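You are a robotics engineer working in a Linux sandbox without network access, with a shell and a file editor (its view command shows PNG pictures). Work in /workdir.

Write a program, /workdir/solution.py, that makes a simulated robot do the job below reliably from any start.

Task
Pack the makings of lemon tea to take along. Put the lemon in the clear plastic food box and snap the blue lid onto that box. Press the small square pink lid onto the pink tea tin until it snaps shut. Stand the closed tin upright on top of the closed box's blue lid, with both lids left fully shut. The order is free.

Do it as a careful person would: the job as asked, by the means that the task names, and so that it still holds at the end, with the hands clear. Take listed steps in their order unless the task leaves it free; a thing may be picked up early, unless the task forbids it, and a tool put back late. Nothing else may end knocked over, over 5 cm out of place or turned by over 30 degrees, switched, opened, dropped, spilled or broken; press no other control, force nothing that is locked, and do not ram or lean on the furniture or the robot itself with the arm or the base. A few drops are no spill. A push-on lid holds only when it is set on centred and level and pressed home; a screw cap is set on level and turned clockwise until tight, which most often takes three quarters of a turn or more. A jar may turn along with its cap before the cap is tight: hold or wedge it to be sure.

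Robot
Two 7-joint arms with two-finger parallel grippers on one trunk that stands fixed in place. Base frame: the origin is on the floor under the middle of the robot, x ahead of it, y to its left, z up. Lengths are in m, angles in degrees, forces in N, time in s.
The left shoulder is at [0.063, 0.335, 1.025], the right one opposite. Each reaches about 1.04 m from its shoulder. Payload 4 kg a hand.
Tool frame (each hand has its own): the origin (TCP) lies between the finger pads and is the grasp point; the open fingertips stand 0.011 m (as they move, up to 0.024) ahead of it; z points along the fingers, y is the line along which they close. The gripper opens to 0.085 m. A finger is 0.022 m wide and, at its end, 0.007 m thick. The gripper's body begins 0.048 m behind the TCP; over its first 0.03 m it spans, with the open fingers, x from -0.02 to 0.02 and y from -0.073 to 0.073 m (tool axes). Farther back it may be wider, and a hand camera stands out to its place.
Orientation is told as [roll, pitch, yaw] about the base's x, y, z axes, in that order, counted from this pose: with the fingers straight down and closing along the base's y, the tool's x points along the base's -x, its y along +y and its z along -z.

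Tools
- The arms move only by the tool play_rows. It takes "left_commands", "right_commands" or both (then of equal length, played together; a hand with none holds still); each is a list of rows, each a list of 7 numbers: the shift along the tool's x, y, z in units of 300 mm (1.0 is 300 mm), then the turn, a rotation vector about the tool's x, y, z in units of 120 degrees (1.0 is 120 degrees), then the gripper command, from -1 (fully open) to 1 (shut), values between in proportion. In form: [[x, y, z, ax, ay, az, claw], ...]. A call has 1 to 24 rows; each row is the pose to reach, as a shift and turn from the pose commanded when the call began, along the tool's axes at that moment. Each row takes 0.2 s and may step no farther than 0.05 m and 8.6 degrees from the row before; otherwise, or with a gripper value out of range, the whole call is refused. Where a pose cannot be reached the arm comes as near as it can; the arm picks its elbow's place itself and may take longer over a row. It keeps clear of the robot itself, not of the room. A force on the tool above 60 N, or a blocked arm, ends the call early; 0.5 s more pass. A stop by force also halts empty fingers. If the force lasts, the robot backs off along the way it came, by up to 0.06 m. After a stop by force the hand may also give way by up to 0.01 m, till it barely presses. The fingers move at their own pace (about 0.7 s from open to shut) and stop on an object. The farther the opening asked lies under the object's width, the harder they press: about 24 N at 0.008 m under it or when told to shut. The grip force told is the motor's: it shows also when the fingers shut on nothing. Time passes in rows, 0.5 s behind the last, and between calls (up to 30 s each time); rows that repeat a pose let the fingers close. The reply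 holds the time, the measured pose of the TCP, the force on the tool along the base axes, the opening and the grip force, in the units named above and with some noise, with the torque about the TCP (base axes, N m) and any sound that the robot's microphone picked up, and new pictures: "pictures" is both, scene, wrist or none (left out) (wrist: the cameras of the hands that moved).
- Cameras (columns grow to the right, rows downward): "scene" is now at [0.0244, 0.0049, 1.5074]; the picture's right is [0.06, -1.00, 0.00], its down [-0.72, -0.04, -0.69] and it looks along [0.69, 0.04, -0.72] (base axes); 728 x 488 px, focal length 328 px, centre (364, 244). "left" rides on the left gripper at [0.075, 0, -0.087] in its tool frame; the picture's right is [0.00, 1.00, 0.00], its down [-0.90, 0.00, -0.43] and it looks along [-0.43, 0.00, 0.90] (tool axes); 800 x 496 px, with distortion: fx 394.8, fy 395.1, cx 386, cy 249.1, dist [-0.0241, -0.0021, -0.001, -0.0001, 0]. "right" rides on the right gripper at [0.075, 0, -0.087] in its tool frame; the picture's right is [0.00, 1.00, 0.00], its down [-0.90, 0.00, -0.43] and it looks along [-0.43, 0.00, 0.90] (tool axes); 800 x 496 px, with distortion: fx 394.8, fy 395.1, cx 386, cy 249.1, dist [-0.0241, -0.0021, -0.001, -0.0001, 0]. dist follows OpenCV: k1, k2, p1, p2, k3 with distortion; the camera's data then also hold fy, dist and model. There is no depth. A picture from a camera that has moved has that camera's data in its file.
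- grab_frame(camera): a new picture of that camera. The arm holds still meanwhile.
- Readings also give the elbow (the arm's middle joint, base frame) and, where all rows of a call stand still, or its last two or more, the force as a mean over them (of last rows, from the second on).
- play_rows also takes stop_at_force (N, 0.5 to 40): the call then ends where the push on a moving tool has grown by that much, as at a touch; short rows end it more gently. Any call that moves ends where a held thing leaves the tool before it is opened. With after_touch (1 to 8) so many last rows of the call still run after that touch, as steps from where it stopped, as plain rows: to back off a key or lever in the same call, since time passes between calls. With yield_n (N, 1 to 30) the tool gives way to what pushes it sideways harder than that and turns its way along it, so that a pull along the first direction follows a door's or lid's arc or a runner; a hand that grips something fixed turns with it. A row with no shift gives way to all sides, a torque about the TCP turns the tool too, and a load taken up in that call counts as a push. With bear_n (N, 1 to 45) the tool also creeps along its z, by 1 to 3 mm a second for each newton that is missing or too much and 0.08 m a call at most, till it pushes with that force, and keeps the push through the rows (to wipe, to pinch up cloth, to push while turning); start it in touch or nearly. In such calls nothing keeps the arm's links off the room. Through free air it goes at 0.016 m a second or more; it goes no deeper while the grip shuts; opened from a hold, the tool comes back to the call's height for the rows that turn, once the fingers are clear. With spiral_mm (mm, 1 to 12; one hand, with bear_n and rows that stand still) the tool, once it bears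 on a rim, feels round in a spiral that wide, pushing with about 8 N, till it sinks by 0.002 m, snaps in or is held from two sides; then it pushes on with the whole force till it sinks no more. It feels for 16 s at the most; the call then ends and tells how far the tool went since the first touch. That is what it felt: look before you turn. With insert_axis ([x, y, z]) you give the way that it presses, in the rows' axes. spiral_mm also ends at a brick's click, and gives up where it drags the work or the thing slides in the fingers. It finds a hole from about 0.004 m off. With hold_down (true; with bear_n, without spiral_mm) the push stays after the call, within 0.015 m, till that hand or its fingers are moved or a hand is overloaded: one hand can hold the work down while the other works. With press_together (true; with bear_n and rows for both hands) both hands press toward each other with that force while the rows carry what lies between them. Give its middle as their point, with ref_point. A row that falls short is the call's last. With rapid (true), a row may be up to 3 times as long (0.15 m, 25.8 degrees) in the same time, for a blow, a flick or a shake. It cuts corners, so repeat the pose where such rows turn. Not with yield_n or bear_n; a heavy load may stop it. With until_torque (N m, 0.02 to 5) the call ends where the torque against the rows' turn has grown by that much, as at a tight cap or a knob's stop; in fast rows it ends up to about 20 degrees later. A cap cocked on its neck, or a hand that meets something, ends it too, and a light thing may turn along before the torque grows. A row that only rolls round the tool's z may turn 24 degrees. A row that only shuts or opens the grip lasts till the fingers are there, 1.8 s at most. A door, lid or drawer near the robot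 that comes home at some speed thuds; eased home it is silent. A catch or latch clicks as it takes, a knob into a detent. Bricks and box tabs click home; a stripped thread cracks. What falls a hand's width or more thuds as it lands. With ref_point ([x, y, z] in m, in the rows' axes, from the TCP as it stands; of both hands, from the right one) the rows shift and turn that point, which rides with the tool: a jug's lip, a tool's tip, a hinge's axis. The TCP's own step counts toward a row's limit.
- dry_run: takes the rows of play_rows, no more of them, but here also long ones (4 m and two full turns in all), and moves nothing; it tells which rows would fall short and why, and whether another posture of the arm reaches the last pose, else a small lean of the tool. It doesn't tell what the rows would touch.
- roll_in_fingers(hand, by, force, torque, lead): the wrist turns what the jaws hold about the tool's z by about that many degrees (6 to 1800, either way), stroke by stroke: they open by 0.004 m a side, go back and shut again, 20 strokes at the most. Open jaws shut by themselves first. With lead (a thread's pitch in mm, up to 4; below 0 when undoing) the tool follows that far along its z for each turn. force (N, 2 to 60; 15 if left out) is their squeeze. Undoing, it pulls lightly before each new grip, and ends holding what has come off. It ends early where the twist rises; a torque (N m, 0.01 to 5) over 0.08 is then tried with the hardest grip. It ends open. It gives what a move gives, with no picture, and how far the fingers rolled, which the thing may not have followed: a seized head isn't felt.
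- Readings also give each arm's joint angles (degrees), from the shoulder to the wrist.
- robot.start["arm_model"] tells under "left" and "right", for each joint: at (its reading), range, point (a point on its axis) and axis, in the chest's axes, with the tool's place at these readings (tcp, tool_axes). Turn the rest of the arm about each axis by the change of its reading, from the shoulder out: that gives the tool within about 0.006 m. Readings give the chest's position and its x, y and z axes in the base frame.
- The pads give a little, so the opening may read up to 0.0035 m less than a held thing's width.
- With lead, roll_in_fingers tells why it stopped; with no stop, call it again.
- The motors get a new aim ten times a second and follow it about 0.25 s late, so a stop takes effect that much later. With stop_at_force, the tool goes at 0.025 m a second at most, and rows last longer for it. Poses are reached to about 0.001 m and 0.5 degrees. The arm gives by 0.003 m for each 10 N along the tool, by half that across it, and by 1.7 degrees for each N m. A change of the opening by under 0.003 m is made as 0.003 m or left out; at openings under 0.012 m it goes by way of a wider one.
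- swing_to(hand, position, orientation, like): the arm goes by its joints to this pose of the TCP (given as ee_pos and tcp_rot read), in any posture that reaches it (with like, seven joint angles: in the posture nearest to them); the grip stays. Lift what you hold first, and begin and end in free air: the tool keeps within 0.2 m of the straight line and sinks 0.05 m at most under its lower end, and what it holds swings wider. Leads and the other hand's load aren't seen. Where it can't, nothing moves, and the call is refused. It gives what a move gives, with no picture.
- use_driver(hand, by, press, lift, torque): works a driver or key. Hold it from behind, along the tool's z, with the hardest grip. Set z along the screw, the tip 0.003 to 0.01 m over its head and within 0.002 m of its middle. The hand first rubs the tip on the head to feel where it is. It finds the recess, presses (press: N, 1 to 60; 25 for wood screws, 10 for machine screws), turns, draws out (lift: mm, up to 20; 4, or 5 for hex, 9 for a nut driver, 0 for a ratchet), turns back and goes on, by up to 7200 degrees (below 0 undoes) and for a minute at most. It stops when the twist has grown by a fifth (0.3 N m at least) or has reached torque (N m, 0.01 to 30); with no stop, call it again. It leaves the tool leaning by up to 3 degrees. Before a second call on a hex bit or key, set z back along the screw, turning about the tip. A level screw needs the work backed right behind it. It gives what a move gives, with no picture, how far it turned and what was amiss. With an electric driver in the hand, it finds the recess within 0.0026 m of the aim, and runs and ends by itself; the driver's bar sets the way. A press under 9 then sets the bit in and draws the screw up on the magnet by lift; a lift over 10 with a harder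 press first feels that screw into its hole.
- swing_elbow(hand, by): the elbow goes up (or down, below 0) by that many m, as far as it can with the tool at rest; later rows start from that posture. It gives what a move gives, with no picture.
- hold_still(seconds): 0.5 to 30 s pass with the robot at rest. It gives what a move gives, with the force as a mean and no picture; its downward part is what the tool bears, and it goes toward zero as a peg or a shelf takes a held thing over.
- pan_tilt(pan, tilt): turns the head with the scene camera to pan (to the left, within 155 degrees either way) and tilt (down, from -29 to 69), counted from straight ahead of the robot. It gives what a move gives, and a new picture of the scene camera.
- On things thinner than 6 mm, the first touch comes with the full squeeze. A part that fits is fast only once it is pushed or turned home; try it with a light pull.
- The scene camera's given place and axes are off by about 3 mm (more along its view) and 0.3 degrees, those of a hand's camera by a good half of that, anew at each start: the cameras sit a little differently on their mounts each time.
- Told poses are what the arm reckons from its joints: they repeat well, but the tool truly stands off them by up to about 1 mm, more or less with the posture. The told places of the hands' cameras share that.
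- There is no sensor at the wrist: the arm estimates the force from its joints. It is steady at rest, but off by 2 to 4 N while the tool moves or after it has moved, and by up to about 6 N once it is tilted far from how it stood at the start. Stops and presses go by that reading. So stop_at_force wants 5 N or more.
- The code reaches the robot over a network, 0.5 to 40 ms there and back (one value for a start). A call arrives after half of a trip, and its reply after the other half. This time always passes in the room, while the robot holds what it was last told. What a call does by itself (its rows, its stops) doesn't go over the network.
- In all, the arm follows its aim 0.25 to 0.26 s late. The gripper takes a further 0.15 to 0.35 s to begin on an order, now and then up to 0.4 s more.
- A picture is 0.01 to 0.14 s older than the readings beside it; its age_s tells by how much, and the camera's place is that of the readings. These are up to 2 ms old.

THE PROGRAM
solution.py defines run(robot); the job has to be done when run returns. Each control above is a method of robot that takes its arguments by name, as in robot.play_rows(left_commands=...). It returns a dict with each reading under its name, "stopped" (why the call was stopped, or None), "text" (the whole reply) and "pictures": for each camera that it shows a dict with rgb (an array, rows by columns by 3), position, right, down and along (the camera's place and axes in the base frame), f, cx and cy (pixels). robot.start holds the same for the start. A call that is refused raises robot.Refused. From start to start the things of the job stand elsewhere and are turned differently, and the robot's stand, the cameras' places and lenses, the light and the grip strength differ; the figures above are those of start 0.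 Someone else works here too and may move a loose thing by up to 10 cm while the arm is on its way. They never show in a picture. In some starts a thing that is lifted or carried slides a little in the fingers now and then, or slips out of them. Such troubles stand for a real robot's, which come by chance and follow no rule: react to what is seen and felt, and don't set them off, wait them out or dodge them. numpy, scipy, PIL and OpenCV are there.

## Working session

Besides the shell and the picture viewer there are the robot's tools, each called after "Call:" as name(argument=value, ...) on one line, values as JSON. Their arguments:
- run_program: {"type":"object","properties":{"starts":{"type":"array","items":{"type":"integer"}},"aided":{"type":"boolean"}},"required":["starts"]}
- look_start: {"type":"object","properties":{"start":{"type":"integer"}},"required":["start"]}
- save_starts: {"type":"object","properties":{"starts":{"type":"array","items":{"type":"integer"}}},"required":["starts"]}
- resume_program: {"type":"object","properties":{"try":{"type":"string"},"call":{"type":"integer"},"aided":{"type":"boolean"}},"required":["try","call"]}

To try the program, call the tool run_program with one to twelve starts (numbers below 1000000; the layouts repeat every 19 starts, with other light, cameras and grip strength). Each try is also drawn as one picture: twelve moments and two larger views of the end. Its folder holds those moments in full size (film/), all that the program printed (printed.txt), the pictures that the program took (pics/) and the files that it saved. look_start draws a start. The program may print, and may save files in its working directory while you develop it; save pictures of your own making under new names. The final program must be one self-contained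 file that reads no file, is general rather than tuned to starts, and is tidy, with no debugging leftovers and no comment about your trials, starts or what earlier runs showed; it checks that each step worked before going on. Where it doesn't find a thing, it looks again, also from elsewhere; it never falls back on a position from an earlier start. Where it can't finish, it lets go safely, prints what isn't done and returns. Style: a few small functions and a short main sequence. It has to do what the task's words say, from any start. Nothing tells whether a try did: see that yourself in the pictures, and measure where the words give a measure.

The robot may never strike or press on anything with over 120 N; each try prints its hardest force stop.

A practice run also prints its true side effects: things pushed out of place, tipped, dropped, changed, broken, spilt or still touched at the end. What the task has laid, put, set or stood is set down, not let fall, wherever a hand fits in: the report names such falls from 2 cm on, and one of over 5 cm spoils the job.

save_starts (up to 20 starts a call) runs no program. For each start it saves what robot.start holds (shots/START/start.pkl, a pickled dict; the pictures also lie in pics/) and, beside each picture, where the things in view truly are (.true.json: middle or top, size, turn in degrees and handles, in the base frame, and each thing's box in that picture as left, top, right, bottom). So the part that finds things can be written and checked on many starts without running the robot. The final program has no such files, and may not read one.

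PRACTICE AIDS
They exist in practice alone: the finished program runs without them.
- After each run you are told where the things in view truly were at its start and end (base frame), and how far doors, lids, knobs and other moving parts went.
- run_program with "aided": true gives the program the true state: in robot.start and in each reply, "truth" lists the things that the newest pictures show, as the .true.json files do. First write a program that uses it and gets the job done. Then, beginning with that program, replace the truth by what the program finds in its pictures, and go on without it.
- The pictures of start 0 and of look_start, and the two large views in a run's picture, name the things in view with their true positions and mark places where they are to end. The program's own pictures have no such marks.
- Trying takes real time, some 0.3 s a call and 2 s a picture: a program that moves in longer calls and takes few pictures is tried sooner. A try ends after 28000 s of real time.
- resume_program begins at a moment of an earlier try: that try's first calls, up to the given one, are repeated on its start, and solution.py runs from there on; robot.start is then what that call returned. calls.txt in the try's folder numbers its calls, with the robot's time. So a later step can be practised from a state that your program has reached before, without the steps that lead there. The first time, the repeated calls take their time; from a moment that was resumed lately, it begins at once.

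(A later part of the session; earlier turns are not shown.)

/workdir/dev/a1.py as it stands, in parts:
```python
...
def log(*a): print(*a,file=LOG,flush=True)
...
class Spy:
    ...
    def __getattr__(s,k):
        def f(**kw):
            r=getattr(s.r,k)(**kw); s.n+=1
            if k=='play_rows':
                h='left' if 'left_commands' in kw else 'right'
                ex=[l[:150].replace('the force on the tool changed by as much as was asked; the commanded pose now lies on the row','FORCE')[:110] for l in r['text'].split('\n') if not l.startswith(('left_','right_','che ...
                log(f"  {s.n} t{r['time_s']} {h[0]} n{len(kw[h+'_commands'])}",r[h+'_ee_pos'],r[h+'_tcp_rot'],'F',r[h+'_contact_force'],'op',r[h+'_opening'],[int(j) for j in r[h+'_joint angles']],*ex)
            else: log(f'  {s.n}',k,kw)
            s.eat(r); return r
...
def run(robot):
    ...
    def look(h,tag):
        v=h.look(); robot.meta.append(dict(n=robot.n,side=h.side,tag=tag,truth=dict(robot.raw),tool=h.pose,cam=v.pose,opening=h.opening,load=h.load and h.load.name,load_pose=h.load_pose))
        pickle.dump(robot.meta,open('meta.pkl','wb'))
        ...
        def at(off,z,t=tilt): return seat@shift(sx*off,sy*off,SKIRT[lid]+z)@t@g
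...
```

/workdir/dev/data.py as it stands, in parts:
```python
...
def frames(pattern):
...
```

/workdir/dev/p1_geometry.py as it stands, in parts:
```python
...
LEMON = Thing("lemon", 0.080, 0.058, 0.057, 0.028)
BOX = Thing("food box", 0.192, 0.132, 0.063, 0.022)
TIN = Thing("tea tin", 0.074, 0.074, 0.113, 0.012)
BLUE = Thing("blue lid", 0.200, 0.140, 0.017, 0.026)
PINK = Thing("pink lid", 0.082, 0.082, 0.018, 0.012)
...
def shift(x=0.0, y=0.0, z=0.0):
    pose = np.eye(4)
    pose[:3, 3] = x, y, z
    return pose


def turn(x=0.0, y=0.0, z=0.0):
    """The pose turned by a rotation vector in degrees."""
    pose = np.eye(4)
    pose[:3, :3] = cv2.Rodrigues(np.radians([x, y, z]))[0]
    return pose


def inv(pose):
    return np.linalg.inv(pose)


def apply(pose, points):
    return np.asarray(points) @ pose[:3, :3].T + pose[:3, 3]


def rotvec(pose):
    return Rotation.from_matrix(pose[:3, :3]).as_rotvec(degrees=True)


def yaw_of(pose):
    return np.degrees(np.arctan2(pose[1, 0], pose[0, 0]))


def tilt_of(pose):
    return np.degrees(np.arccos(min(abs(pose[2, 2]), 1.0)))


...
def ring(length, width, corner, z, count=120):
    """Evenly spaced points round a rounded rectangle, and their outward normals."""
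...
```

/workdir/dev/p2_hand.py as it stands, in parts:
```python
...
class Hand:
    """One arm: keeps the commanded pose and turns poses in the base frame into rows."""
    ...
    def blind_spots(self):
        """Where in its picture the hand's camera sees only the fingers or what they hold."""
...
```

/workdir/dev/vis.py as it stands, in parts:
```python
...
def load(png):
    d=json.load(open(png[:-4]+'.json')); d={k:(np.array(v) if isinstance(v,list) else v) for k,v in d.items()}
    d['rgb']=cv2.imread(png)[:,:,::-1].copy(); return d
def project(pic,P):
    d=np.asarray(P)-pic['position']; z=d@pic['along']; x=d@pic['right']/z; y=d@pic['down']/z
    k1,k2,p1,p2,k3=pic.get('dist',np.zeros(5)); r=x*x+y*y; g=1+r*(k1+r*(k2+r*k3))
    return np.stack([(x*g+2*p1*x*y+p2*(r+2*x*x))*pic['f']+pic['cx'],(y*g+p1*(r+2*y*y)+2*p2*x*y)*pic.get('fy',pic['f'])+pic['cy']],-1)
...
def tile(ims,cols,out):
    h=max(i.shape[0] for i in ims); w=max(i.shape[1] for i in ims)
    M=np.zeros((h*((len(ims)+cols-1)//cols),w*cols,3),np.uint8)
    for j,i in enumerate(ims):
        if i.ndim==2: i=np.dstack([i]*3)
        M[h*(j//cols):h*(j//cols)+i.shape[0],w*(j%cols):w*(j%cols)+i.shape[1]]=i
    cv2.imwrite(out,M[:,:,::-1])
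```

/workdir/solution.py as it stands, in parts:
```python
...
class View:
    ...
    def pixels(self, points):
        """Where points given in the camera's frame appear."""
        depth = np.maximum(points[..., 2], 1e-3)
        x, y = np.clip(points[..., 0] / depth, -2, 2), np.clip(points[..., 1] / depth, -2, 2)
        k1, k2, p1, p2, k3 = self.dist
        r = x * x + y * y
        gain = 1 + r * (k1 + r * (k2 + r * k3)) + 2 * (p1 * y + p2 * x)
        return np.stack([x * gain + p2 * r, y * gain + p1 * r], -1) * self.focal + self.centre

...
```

```bash
cd /workdir; cat > dev/p3_view.py <<'E'
# ---------------------------------------------------------------- seeing

class View:
    """A picture with its camera, and the part of it that the hand hides."""

    def __init__(self, picture, mount_error=np.eye(4), blind=None):
        self.rgb = picture["rgb"].astype(np.float32)
        self.blind = np.zeros(self.rgb.shape[:2], bool) if blind is None else blind
        told = shift(*picture["position"])
        told[:3, :3] = Rotation.from_matrix(np.c_[picture["right"], picture["down"], picture["along"]]).as_matrix()
        self.pose = told @ mount_error
        self.focal = np.array([picture["f"], picture.get("fy", picture["f"])])
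        self.centre = np.array([picture["cx"], picture["cy"]])
        self.dist = picture.get("dist", np.zeros(5))

    def pixels(self, points):
        """Where points given in the camera's frame appear."""
        depth = np.maximum(points[..., 2], 1e-3)
        x, y = np.clip(points[..., 0] / depth, -2, 2), np.clip(points[..., 1] / depth, -2, 2)
        k1, k2, p1, p2, k3 = self.dist
        r = x * x + y * y
        gain = 1 + r * (k1 + r * (k2 + r * k3)) + 2 * (p1 * y + p2 * x)
        return np.stack([x * gain + p2 * r, y * gain + p1 * r], -1) * self.focal + self.centre

    def project(self, points):
        return self.pixels(apply(inv(self.pose), points))


def in_sight(blind, pixels):
    column, row = np.moveaxis(np.round(pixels).astype(int), -1, 0)
    inside = (column > 4) & (column < blind.shape[1] - 5) & (row > 4) & (row < blind.shape[0] - 5)
    return inside & ~blind[row * inside, column * inside]


def sample(image, pixels):
    return cv2.remap(image, pixels.astype(np.float32), None, cv2.INTER_LINEAR, borderMode=cv2.BORDER_REPLICATE)


def tint(*weights):
    """A measure of colour that light and shade leave nearly unchanged."""
    return lambda rgb: rgb @ np.float32(weights) / (rgb.sum(axis=-1) + 30)


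def darkness(rgb):
    return -np.log(rgb.sum(axis=-1) + 60)


# What a thing looks like: rings of points whose outermost make its outline, the way the rings run at
# each point, and a measure of colour that is about one higher on the thing than beside it.
Look = namedtuple("Look", "rings tangents colour")


def rounded(length, width, corner, profile, colour):
    """The look of a rounded rectangle whose side follows a profile of (inset, height) pairs."""
    points, normals = ring(length, width, corner, 0, 160)
    rings = np.array([points - inset * normals + (0, 0, z) for inset, z in profile])
    return Look(rings, np.cross((0, 0, 1), normals), colour)


def oval(length, width, colour):
    angle = np.linspace(0, 2 * np.pi, 80, endpoint=False)
    equator = np.c_[length * np.cos(angle), width * np.sin(angle), 0 * angle] / 2
    rings = np.array([equator * np.cos(a) + (0, 0, width / 2 * (1 + np.sin(a))) for a in np.linspace(-1.2, 1.2, 13)])
    return Look(rings, np.roll(equator, -1, axis=0) - np.roll(equator, 1, axis=0), colour)


LOOKS = {
    LEMON: oval(0.076, 0.057, tint(1.5, 1.5, -3)),
    BOX: rounded(0.192, 0.132, 0.024, [(0, 0.062)], tint(-25, 0, 25)),
    TIN: rounded(0.0705, 0.0705, 0.011, [(0, 0.113)], darkness),
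    BLUE: rounded(0.199, 0.139, 0.027, [(0, 0), (0, 0.014), (0.002, 0.017)], tint(-2.5, 0, 2.5)),
    PINK: rounded(0.0755, 0.0755, 0.013, [(0, 0), (0, 0.0155), (0.002, 0.018)], tint(4, -6, 2)),
}


def search(thing, views, foot, low, high):
    """The best level pose of a thing with its foot at that height and its middle between two corners."""
    look, cell = LOOKS[thing], 0.002 if thing in (BOX, TIN) else 0.003
    edge = look.rings[len(look.rings) // 2]
    margin = int(np.linalg.norm(edge[:, :2], axis=1).max() / cell) + 2
    xs, ys = (np.arange(a - margin * cell, b + (margin + 1) * cell, cell) for a, b in zip(low, high))
    grid = np.stack(np.meshgrid(xs, ys, [foot + edge[0, 2]], indexing="ij"), -1)[:, :, 0]
    slopes, cover = np.zeros((2, *grid.shape[:2]), np.float32), np.zeros(grid.shape[:2], np.float32)
    for view in views:
        pixels = view.project(grid)
        colour = sample(look.colour(cv2.GaussianBlur(view.rgb, (0, 0), 1.0)), pixels)
        slope = np.array(np.gradient(cv2.GaussianBlur(colour, (0, 0), 1.0)))
        size, seen = np.linalg.norm(slope, axis=0), in_sight(view.blind, pixels)
        slopes += seen * slope / (size + 0.06 + 3 * size ** 3 if thing is BOX else size + 0.12)
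        cover += seen
    slopes /= np.maximum(cover, 1)
    normals = np.cross(look.tangents, (0, 0, 1)) / np.linalg.norm(look.tangents, axis=1)[:, None]
    found = []
    for yaw in range(0, 90 if thing.length == thing.width else 180, 3 if thing.length > 0.1 else 6):
        stencil = np.zeros((2 * margin + 1, 2 * margin + 1, 2), np.float32)
        cells = np.round(apply(turn(z=yaw), edge)[:, :2] / cell).astype(int) + margin
        np.add.at(stencil, tuple(cells.T), -apply(turn(z=yaw), normals)[:, :2] / len(edge))
        scores = cv2.matchTemplate(np.dstack(slopes), stencil, cv2.TM_CCORR)
        i, j = np.unravel_index(scores.argmax(), scores.shape)
        found.append((scores[i, j], shift(xs[i + margin], ys[j + margin], foot) @ turn(z=yaw)))
    return max(found, key=lambda option: option[0])


def edges(look, view, colour, pose, span):
    """Points of the outline at this pose, their normals in the picture, and how many pixels out the edge is seen."""
    pixels = view.project(apply(pose, look.rings))
    along = view.project(apply(pose, look.rings[-1] + 1e-3 * look.tangents)) - pixels[-1]
    normals = along[:, ::-1] * (-1, 1) / (np.linalg.norm(along, axis=1)[:, None] + 1e-12)
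    outermost = (pixels * normals).sum(axis=2).argmax(axis=0), np.arange(len(normals))
    points, pixels = look.rings[outermost], pixels[outermost]
    steps = np.arange(-span - 1, span + 1.1, 0.5)
    lines = pixels[:, None] + steps[:, None] * normals[:, None]
    values = np.mean([sample(colour, lines + k * normals[:, None, ::-1] * (1, -1)) for k in (-2, -1, 0, 1, 2)], axis=0)
    falls = -ndimage.gaussian_filter1d(values, 2.0, axis=1, order=1, mode="nearest") * 7
    peak = falls[:, 1:-1].argmax(axis=1) + 1
    a, b, c = (falls[np.arange(len(peak)), peak + k] for k in (-1, 0, 1))
    out = steps[peak] + 0.5 * np.clip((c - a) / np.maximum(4 * b - 2 * a - 2 * c, 1e-6), -1, 1)
    seen = in_sight(view.blind, pixels)
    strength = np.clip((b - 0.1) / 0.25, 0, 1) * in_sight(view.blind, pixels + out[:, None] * normals)
    return points[seen], normals[seen], out[seen], strength[seen]


Sighting = namedtuple("Sighting", "pose match seen")
LEVEL = (0.03, 0.03, 0, 0, 0, 20)
FREE = (0.03, 0.03, 0.03, 20, 20, 20)


def fit(look, views, guess, play=LEVEL, spans=(12, 8, 5, 3, 3)):
    """Pull an outline onto the pictures' edges. The play says how far each of the pose's six values may be off.

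    Gives the pose, the share of the outline in sight that lies on an edge, and the share that is in sight."""
    def posed(values):
        return guess @ shift(*(values * play)[:3]) @ turn(*(values * play)[3:])

    colours, values = [look.colour(view.rgb) for view in views], np.zeros(6)
    for span in spans:
        parts = []
        for view, colour in zip(views, colours):
            points, normals, out, strength = edges(look, view, colour, posed(values), span)
            moved = [view.project(apply(posed(values + d), points)) for d in 1e-3 * np.eye(7, 6, -1)]
            parts.append(np.c_[np.einsum("kij,ij->ik", moved[1:] - moved[0], normals) / 1e-3, out, strength])
        rates, out, strength = np.hsplit(np.vstack(parts), (6, 7))
        step = np.zeros((6, 1))
        for scale in (span, span / 2, span / 4, span / 4, span / 4):
            weighted = rates * strength / (1 + ((out - rates @ step) / scale) ** 2) ** 2 / span
            step = np.linalg.solve(weighted.T @ rates + np.eye(6), weighted.T @ out - values[:, None])
        values = values + step[:, 0]
    on_edge = strength * (np.abs(out - rates @ step) < spans[-1] / 2)
    return Sighting(posed(values), on_edge.sum() / max(len(out), 1), len(out) / len(look.tangents) / len(views))


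def finger_look(mount):
    """The straight edges of the open finger pads, in the frame of the hand's camera."""
    inner, outer, tip, half = FINGER
    lines = [((half, inner + 0.002, tip), (half, outer - 0.001, tip)),
             ((half, outer, tip - 0.002), (half, outer, tip - 0.008)),
             ((-0.007, inner, tip), (0.007, inner, tip)),
             ((-half, inner, tip - 0.028), (-half, inner, tip - 0.006))]
    lines += [((x1, -y1, z1), (x0, -y0, z0)) for (x0, y0, z0), (x1, y1, z1) in lines]
    ends = apply(inv(mount), lines)
    points = np.concatenate([np.linspace(a, b, 10) for a, b in ends])
    return Look(points[None], np.repeat(ends[:, 0] - ends[:, 1], 10, axis=0), darkness)


FINGER = (0.0425, 0.0497, 0.011, 0.011)


E
cat > dev/lib.py <<'E'
import sys,types,pickle,os
import numpy as np, cv2
src=''.join(open(f'/workdir/dev/{p}.py').read() for p in ('p1_geometry','p3_view','p2_hand','p4_plan'))
S=types.ModuleType('S'); exec(compile(src,'S','exec'),S.__dict__)
globals().update({k:v for k,v in S.__dict__.items() if not k.startswith('__')})
from dev.vis import load,tile
from dev.data import frames
BYNAME={t.name:t for t in (LEMON,BOX,TIN,BLUE,PINK)}
def tpose(m,t):
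    c,yaw,tilt,ft=m['truth'][t.name]
    z=c[2]-t.height/2
    if abs(z-0.76)<0.0012: z=0.76
    return shift(c[0],c[1],z)@turn(z=yaw)
def mkview(m,E=np.eye(4),blind=True,load_=True):
    pic=load(m['file']); v=View(pic)
    if not blind: return View(pic,E)
    h=Hand.__new__(Hand); h.side=m['side']; h.reply={h.side+'_opening':m['opening']}; h.lens=v; h.mount=inv(m['tool'])@v.pose
    h.load=BYNAME.get(m['load']) if load_ else None; h.load_pose=m['load_pose']
    return View(pic,E,h.blind_spots())
def draw(v,look,pose,size=500,gain=1.0,m=25):
    pts,n,out,st=edges(look,v,look.colour(v.rgb),pose,3); uv=v.project(apply(pose,pts))
    if len(uv)==0: return np.zeros((10,10,3),np.uint8)
    lo=np.maximum(uv.min(0)-m,0).astype(int); hi=(uv.max(0)+m).astype(int)
    im=np.clip(v.rgb*gain,0,255).astype(np.uint8); im[v.blind&(np.indices(v.blind.shape).sum(0)%6==0)]=(0,0,255)
    im=im[lo[1]:hi[1],lo[0]:hi[0]]; sc=size/max(im.shape[:2]); im=cv2.resize(im,None,fx=sc,fy=sc,interpolation=cv2.INTER_CUBIC)
    for u,o,s in zip(uv,out,st): cv2.circle(im,tuple(((u-lo+.5)*sc).astype(int).tolist()),1,(0,255,0) if abs(o)<1.5 and s>.5 else (255,0,0),-1)
    return im
def err(t,p,q,tool=None):
    d=p[:3,3]-q[:3,3]
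    if tool is not None: d=turn(z=-yaw_of(tool))[:3,:3]@d
    s=90 if t.length==t.width else 180
    return np.r_[d*1000,(yaw_of(p)-yaw_of(q)+s/2)%s-s/2,tilt_of(p)]
def byrun(pat):
    R={}
    for m in frames(pat): R.setdefault(m['run'],[]).append(m)
    return R
def calib(ms):
    vs=[mkview(m,blind=False) for m in ms]; mount=inv(ms[0]['tool'])@vs[0].pose
    for v in vs: v.pose=np.eye(4)
    s=fit(S.finger_look(mount),vs,np.eye(4),(0.003,0.003,0.003,0.05,0.05,0.2),(20,12,6,3,3))
    return inv(s.pose),s
np.set_printoptions(precision=2,suppress=True,linewidth=200)
E
cat > t.py <<'E'
from dev.lib import *
R=byrun('00[789]*'); A=[];D=[]; ims=[]
for r,F in R.items():
  for side in ('left','right'):
    ms=[m for m in F if m['side']==side and m['opening']>0.084 and m['tag'].startswith(('survey','top'))][:4]
    X=[]
    for m in ms:
        E,s=calib([m]); X.append(np.r_[E[:3,3]*1000,rotvec(E),s.match])
    X=np.array(X); A.append(np.median(X,0)); D.append(X-np.median(X,0))
    if len(ims)<2:
        v=mkview(ms[0],blind=False); mount=inv(ms[0]['tool'])@v.pose; v.pose=np.eye(4); ims.append(draw(v,finger_look(mount),calib(ms[:1])[1].pose,1400))
A=np.array(A); D=np.vstack(D); print(A.mean(0),A.std(0),A.min(0),D.std(0),np.abs(D).max(0),sep='\n'); tile(ims,1,'pics/a.png')
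E
python3 t.py
```

```text
[-0.29 -1.6   1.14  0.   -0.    0.01  0.52]
[1.14 1.03 1.66 0.   0.   0.06 0.03]
[-2.39 -3.82 -2.48 -0.   -0.   -0.11  0.43]
[0.53 0.33 1.22 0.   0.   0.03 0.03]
[2.59 1.03 6.03 0.   0.   0.13 0.12]
```

View /workdir/pics/a.png

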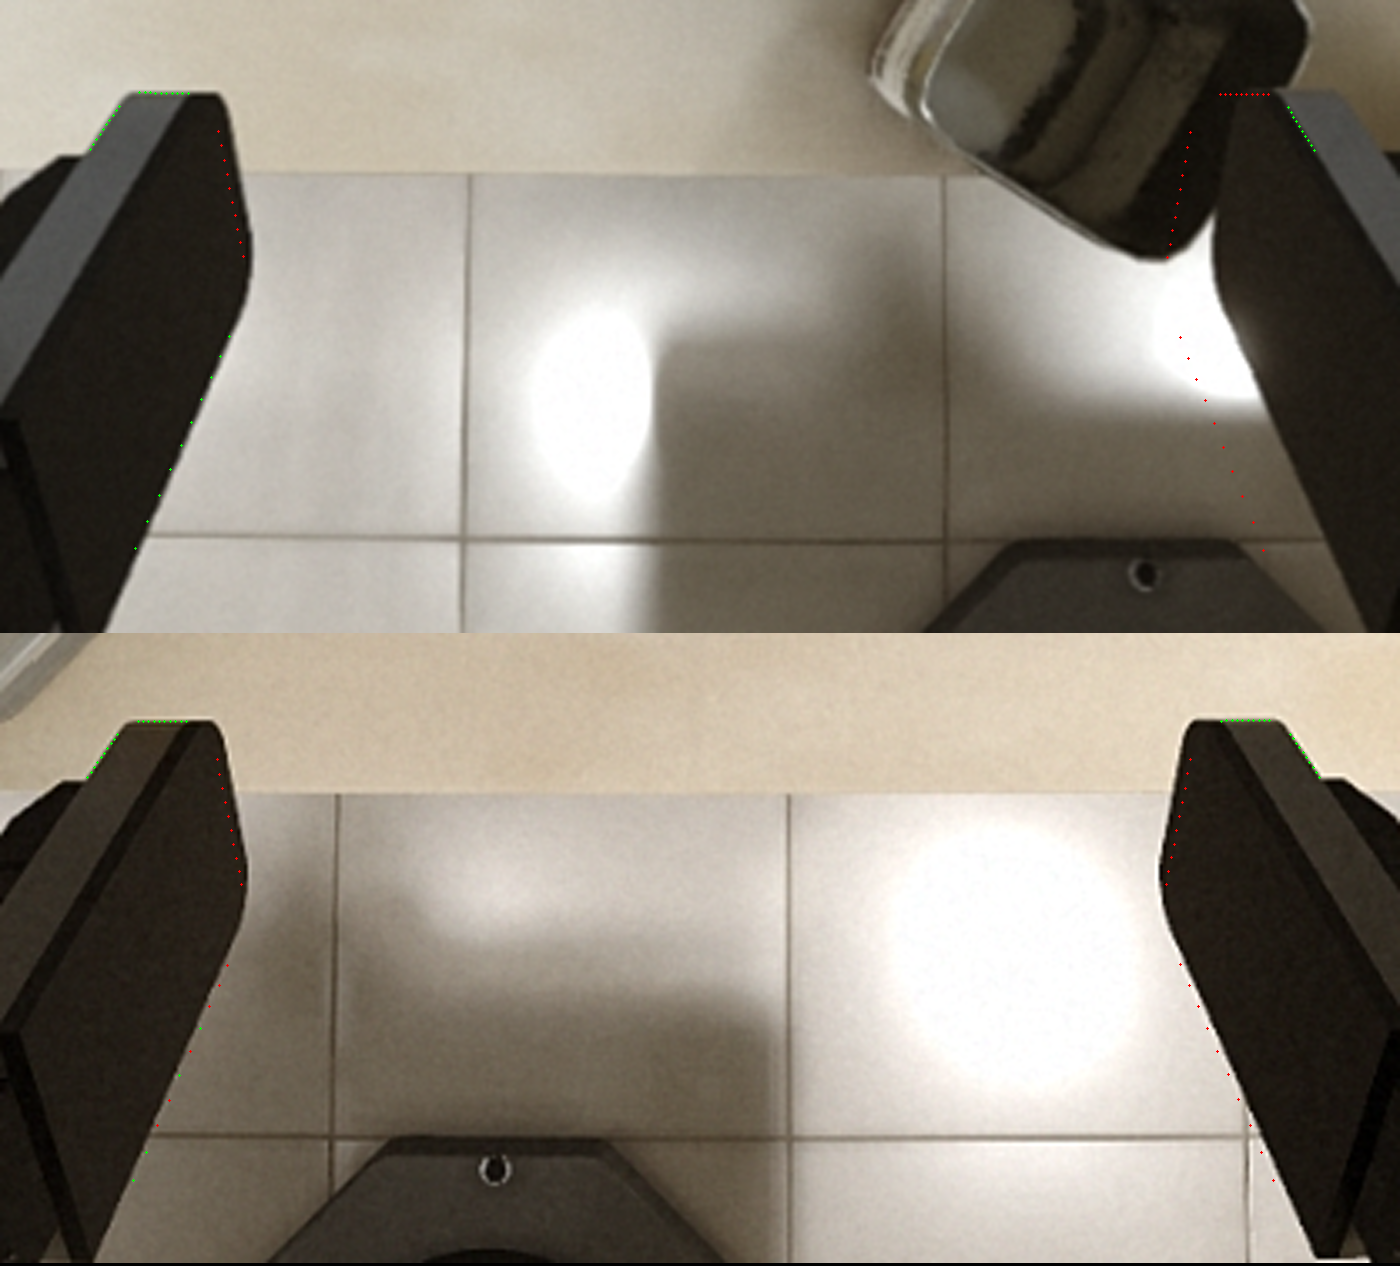

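```bash
cd /workdir && ls && ls dev && cat dev/p1_geometry.py dev/p3_view.py
```

```text
dev
last.sh
mont.py
pics
runs
shots
solution.py
start0
t.py
tr.py
a1.py
base.py
data.py
e1.py
e2.py
e3.py
e4.py
lib.py
p1_geometry.py
p2_hand.py
p3_view.py
p4_plan.py
vis.py
"""Pack a lemon in a food box, shut the box and a tea tin, and stand the tin on the box."""
from collections import namedtuple
from itertools import product

import cv2
import numpy as np
from scipy import ndimage
from scipy.optimize import least_squares
from scipy.spatial.transform import Rotation

# A thing's frame lies at the middle of its foot, x along its length, z up. Lengths in m.
Thing = namedtuple("Thing", "name length width height corner")
LEMON = Thing("lemon", 0.080, 0.058, 0.057, 0.028)
BOX = Thing("food box", 0.192, 0.132, 0.063, 0.022)
TIN = Thing("tea tin", 0.074, 0.074, 0.113, 0.012)
BLUE = Thing("blue lid", 0.200, 0.140, 0.017, 0.026)
PINK = Thing("pink lid", 0.082, 0.082, 0.018, 0.012)
VESSEL = {BLUE: BOX, PINK: TIN}
SKIRT = {BLUE: 0.009, PINK: 0.014}      # how far a loose lid sinks over the vessel's rim
PANEL = {BLUE: 0.013, PINK: 0.018}      # height of a lid's middle over its foot
RIDGE = 0.012                           # width of the blue lid's raised edge
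TABLE = 0.760

OPEN = 0.085
WRIST = 0.3095                          # from the wrist's centre to the TCP
REACH = 0.718                           # from the shoulder to the wrist, elbow slightly bent
SHOULDER = {"left": np.array([0.063, 0.335, 1.025]), "right": np.array([0.063, -0.335, 1.025])}


class Setback(Exception):
    """A step did not work out and has to be tried anew."""


# ---------------------------------------------------------------- geometry

def shift(x=0.0, y=0.0, z=0.0):
    pose = np.eye(4)
    pose[:3, 3] = x, y, z
    return pose


def turn(x=0.0, y=0.0, z=0.0):
    """The pose turned by a rotation vector in degrees."""
    pose = np.eye(4)
    pose[:3, :3] = cv2.Rodrigues(np.radians([x, y, z]))[0]
    return pose


def inv(pose):
    return np.linalg.inv(pose)


def apply(pose, points):
    return np.asarray(points) @ pose[:3, :3].T + pose[:3, 3]


def rotvec(pose):
    return Rotation.from_matrix(pose[:3, :3]).as_rotvec(degrees=True)


def yaw_of(pose):
    return np.degrees(np.arctan2(pose[1, 0], pose[0, 0]))


def tilt_of(pose):
    return np.degrees(np.arccos(min(abs(pose[2, 2]), 1.0)))


def apart(a, b):
    return np.linalg.norm(a[:3, 3] - b[:3, 3])


def blend(a, b, share):
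    step = inv(a) @ b
    return a @ shift(*step[:3, 3] * share) @ turn(*rotvec(step) * share)


def at_height(pose, z):
    return shift(z=z - pose[2, 3]) @ pose


def pointing(heading, pitch=0.0):
    """Fingers down and camera toward the heading, then the fingers swung that way by pitch."""
    return turn(z=heading) @ turn(y=-pitch) @ turn(x=180)


def ring(length, width, corner, z, count=120):
    """Evenly spaced points round a rounded rectangle, and their outward normals."""
    angles = np.concatenate([np.linspace(k, k + 1, 12) for k in range(4)] + [[4]]) * np.pi / 2
    signs = np.repeat([(1, 1), (-1, 1), (-1, -1), (1, -1), (1, 1)], [12, 12, 12, 12, 1], axis=0)
    line = signs * (length / 2 - corner, width / 2 - corner) + corner * np.c_[np.cos(angles), np.sin(angles)]
    way = np.r_[0, np.cumsum(np.linalg.norm(np.diff(line, axis=0), axis=1))]
    marks = (np.arange(count) + 0.5) / count * way[-1]
    x, y, angle = (np.interp(marks, way, values) for values in (*line.T, angles))
    return np.c_[x, y, np.full(count, z)], np.c_[np.cos(angle), np.sin(angle), np.zeros(count)]


def fingertip(opening):
    """How far the fingertips stand ahead of the TCP."""
    return np.sqrt(0.0575 ** 2 - (opening / 2 - 0.0055) ** 2) - 0.033


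# ---------------------------------------------------------------- seeing

class View:
    """A picture with its camera, and the part of it that the hand hides."""

    def __init__(self, picture, mount_error=np.eye(4), blind=None):
        self.rgb = picture["rgb"].astype(np.float32)
        self.blind = np.zeros(self.rgb.shape[:2], bool) if blind is None else blind
        told = shift(*picture["position"])
        told[:3, :3] = Rotation.from_matrix(np.c_[picture["right"], picture["down"], picture["along"]]).as_matrix()
        self.pose = told @ mount_error
        self.focal = np.array([picture["f"], picture.get("fy", picture["f"])])
        self.centre = np.array([picture["cx"], picture["cy"]])
        self.dist = picture.get("dist", np.zeros(5))

    def pixels(self, points):
        """Where points given in the camera's frame appear."""
        depth = np.maximum(points[..., 2], 1e-3)
        x, y = np.clip(points[..., 0] / depth, -2, 2), np.clip(points[..., 1] / depth, -2, 2)
        k1, k2, p1, p2, k3 = self.dist
        r = x * x + y * y
        gain = 1 + r * (k1 + r * (k2 + r * k3)) + 2 * (p1 * y + p2 * x)
        return np.stack([x * gain + p2 * r, y * gain + p1 * r], -1) * self.focal + self.centre

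    def project(self, points):
        return self.pixels(apply(inv(self.pose), points))


def in_sight(blind, pixels):
    column, row = np.moveaxis(np.round(pixels).astype(int), -1, 0)
    inside = (column > 4) & (column < blind.shape[1] - 5) & (row > 4) & (row < blind.shape[0] - 5)
    return inside & ~blind[row * inside, column * inside]


def sample(image, pixels):
    return cv2.remap(image, pixels.astype(np.float32), None, cv2.INTER_LINEAR, borderMode=cv2.BORDER_REPLICATE)


def tint(*weights):
    """A measure of colour that light and shade leave nearly unchanged."""
    return lambda rgb: rgb @ np.float32(weights) / (rgb.sum(axis=-1) + 30)


def darkness(rgb):
    return -np.log(rgb.sum(axis=-1) + 60)


# What a thing looks like: rings of points whose outermost make its outline, the way the rings run at
# each point, and a measure of colour that is about one higher on the thing than beside it.
Look = namedtuple("Look", "rings tangents colour")


def rounded(length, width, corner, profile, colour):
    """The look of a rounded rectangle whose side follows a profile of (inset, height) pairs."""
    points, normals = ring(length, width, corner, 0, 160)
    rings = np.array([points - inset * normals + (0, 0, z) for inset, z in profile])
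    return Look(rings, np.cross((0, 0, 1), normals), colour)


def oval(length, width, colour):
    angle = np.linspace(0, 2 * np.pi, 80, endpoint=False)
    equator = np.c_[length * np.cos(angle), width * np.sin(angle), 0 * angle] / 2
    rings = np.array([equator * np.cos(a) + (0, 0, width / 2 * (1 + np.sin(a))) for a in np.linspace(-1.2, 1.2, 13)])
    return Look(rings, np.roll(equator, -1, axis=0) - np.roll(equator, 1, axis=0), colour)


LOOKS = {
    LEMON: oval(0.076, 0.057, tint(1.5, 1.5, -3)),
    BOX: rounded(0.192, 0.132, 0.024, [(0, 0.062)], tint(-25, 0, 25)),
    TIN: rounded(0.0705, 0.0705, 0.011, [(0, 0.113)], darkness),
    BLUE: rounded(0.199, 0.139, 0.027, [(0, 0), (0, 0.014), (0.002, 0.017)], tint(-2.5, 0, 2.5)),
    PINK: rounded(0.0755, 0.0755, 0.013, [(0, 0), (0, 0.0155), (0.002, 0.018)], tint(4, -6, 2)),
}


def search(thing, views, foot, low, high):
    """The best level pose of a thing with its foot at that height and its middle between two corners."""
    look, cell = LOOKS[thing], 0.002 if thing in (BOX, TIN) else 0.003
    edge = look.rings[len(look.rings) // 2]
    margin = int(np.linalg.norm(edge[:, :2], axis=1).max() / cell) + 2
    xs, ys = (np.arange(a - margin * cell, b + (margin + 1) * cell, cell) for a, b in zip(low, high))
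    grid = np.stack(np.meshgrid(xs, ys, [foot + edge[0, 2]], indexing="ij"), -1)[:, :, 0]
    slopes, cover = np.zeros((2, *grid.shape[:2]), np.float32), np.zeros(grid.shape[:2], np.float32)
    for view in views:
        pixels = view.project(grid)
        colour = sample(look.colour(cv2.GaussianBlur(view.rgb, (0, 0), 1.0)), pixels)
        slope = np.array(np.gradient(cv2.GaussianBlur(colour, (0, 0), 1.0)))
        size, seen = np.linalg.norm(slope, axis=0), in_sight(view.blind, pixels)
        slopes += seen * slope / (size + 0.06 + 3 * size ** 3 if thing is BOX else size + 0.12)
        cover += seen
    slopes /= np.maximum(cover, 1)
    normals = np.cross(look.tangents, (0, 0, 1)) / np.linalg.norm(look.tangents, axis=1)[:, None]
    found = []
    for yaw in range(0, 90 if thing.length == thing.width else 180, 3 if thing.length > 0.1 else 6):
        stencil = np.zeros((2 * margin + 1, 2 * margin + 1, 2), np.float32)
        cells = np.round(apply(turn(z=yaw), edge)[:, :2] / cell).astype(int) + margin
        np.add.at(stencil, tuple(cells.T), -apply(turn(z=yaw), normals)[:, :2] / len(edge))
        scores = cv2.matchTemplate(np.dstack(slopes), stencil, cv2.TM_CCORR)
        i, j = np.unravel_index(scores.argmax(), scores.shape)
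        found.append((scores[i, j], shift(xs[i + margin], ys[j + margin], foot) @ turn(z=yaw)))
    return max(found, key=lambda option: option[0])


def edges(look, view, colour, pose, span):
    """Points of the outline at this pose, their normals in the picture, and how many pixels out the edge is seen."""
    pixels = view.project(apply(pose, look.rings))
    along = view.project(apply(pose, look.rings[-1] + 1e-3 * look.tangents)) - pixels[-1]
    normals = along[:, ::-1] * (-1, 1) / (np.linalg.norm(along, axis=1)[:, None] + 1e-12)
    outermost = (pixels * normals).sum(axis=2).argmax(axis=0), np.arange(len(normals))
    points, pixels = look.rings[outermost], pixels[outermost]
    steps = np.arange(-span - 1, span + 1.1, 0.5)
    lines = pixels[:, None] + steps[:, None] * normals[:, None]
    values = np.mean([sample(colour, lines + k * normals[:, None, ::-1] * (1, -1)) for k in (-2, -1, 0, 1, 2)], axis=0)
    falls = -ndimage.gaussian_filter1d(values, 2.0, axis=1, order=1, mode="nearest") * 7
    peak = falls[:, 1:-1].argmax(axis=1) + 1
    a, b, c = (falls[np.arange(len(peak)), peak + k] for k in (-1, 0, 1))
    out = steps[peak] + 0.5 * np.clip((c - a) / np.maximum(4 * b - 2 * a - 2 * c, 1e-6), -1, 1)
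    seen = in_sight(view.blind, pixels)
    strength = np.clip((b - 0.1) / 0.25, 0, 1) * in_sight(view.blind, pixels + out[:, None] * normals)
    return points[seen], normals[seen], out[seen], strength[seen]


Sighting = namedtuple("Sighting", "pose match seen")
LEVEL = (0.03, 0.03, 0, 0, 0, 20)
FREE = (0.03, 0.03, 0.03, 20, 20, 20)


def fit(look, views, guess, play=LEVEL, spans=(12, 8, 5, 3, 3)):
    """Pull an outline onto the pictures' edges. The play says how far each of the pose's six values may be off.

    Gives the pose, the share of the outline in sight that lies on an edge, and the share that is in sight."""
    def posed(values):
        return guess @ shift(*(values * play)[:3]) @ turn(*(values * play)[3:])

    colours, values = [look.colour(view.rgb) for view in views], np.zeros(6)
    for span in spans:
        parts = []
        for view, colour in zip(views, colours):
            points, normals, out, strength = edges(look, view, colour, posed(values), span)
            moved = [view.project(apply(posed(values + d), points)) for d in 1e-3 * np.eye(7, 6, -1)]
            parts.append(np.c_[np.einsum("kij,ij->ik", moved[1:] - moved[0], normals) / 1e-3, out, strength])
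        rates, out, strength = np.hsplit(np.vstack(parts), (6, 7))
        step = np.zeros((6, 1))
        for scale in (span, span / 2, span / 4, span / 4, span / 4):
            weighted = rates * strength / (1 + ((out - rates @ step) / scale) ** 2) ** 2 / span
            step = np.linalg.solve(weighted.T @ rates + np.eye(6), weighted.T @ out - values[:, None])
        values = values + step[:, 0]
    on_edge = strength * (np.abs(out - rates @ step) < spans[-1] / 2)
    return Sighting(posed(values), on_edge.sum() / max(len(out), 1), len(out) / len(look.tangents) / len(views))


def finger_look(mount):
    """The straight edges of the open finger pads, in the frame of the hand's camera."""
    inner, outer, tip, half = FINGER
    lines = [((half, inner + 0.002, tip), (half, outer - 0.001, tip)),
             ((half, outer, tip - 0.002), (half, outer, tip - 0.008)),
             ((-0.007, inner, tip), (0.007, inner, tip)),
             ((-half, inner, tip - 0.028), (-half, inner, tip - 0.006))]
    lines += [((x1, -y1, z1), (x0, -y0, z0)) for (x0, y0, z0), (x1, y1, z1) in lines]
    ends = apply(inv(mount), lines)
    points = np.concatenate([np.linspace(a, b, 10) for a, b in ends])
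    return Look(points[None], np.repeat(ends[:, 0] - ends[:, 1], 10, axis=0), darkness)


FINGER = (0.0425, 0.0497, 0.011, 0.011)
```

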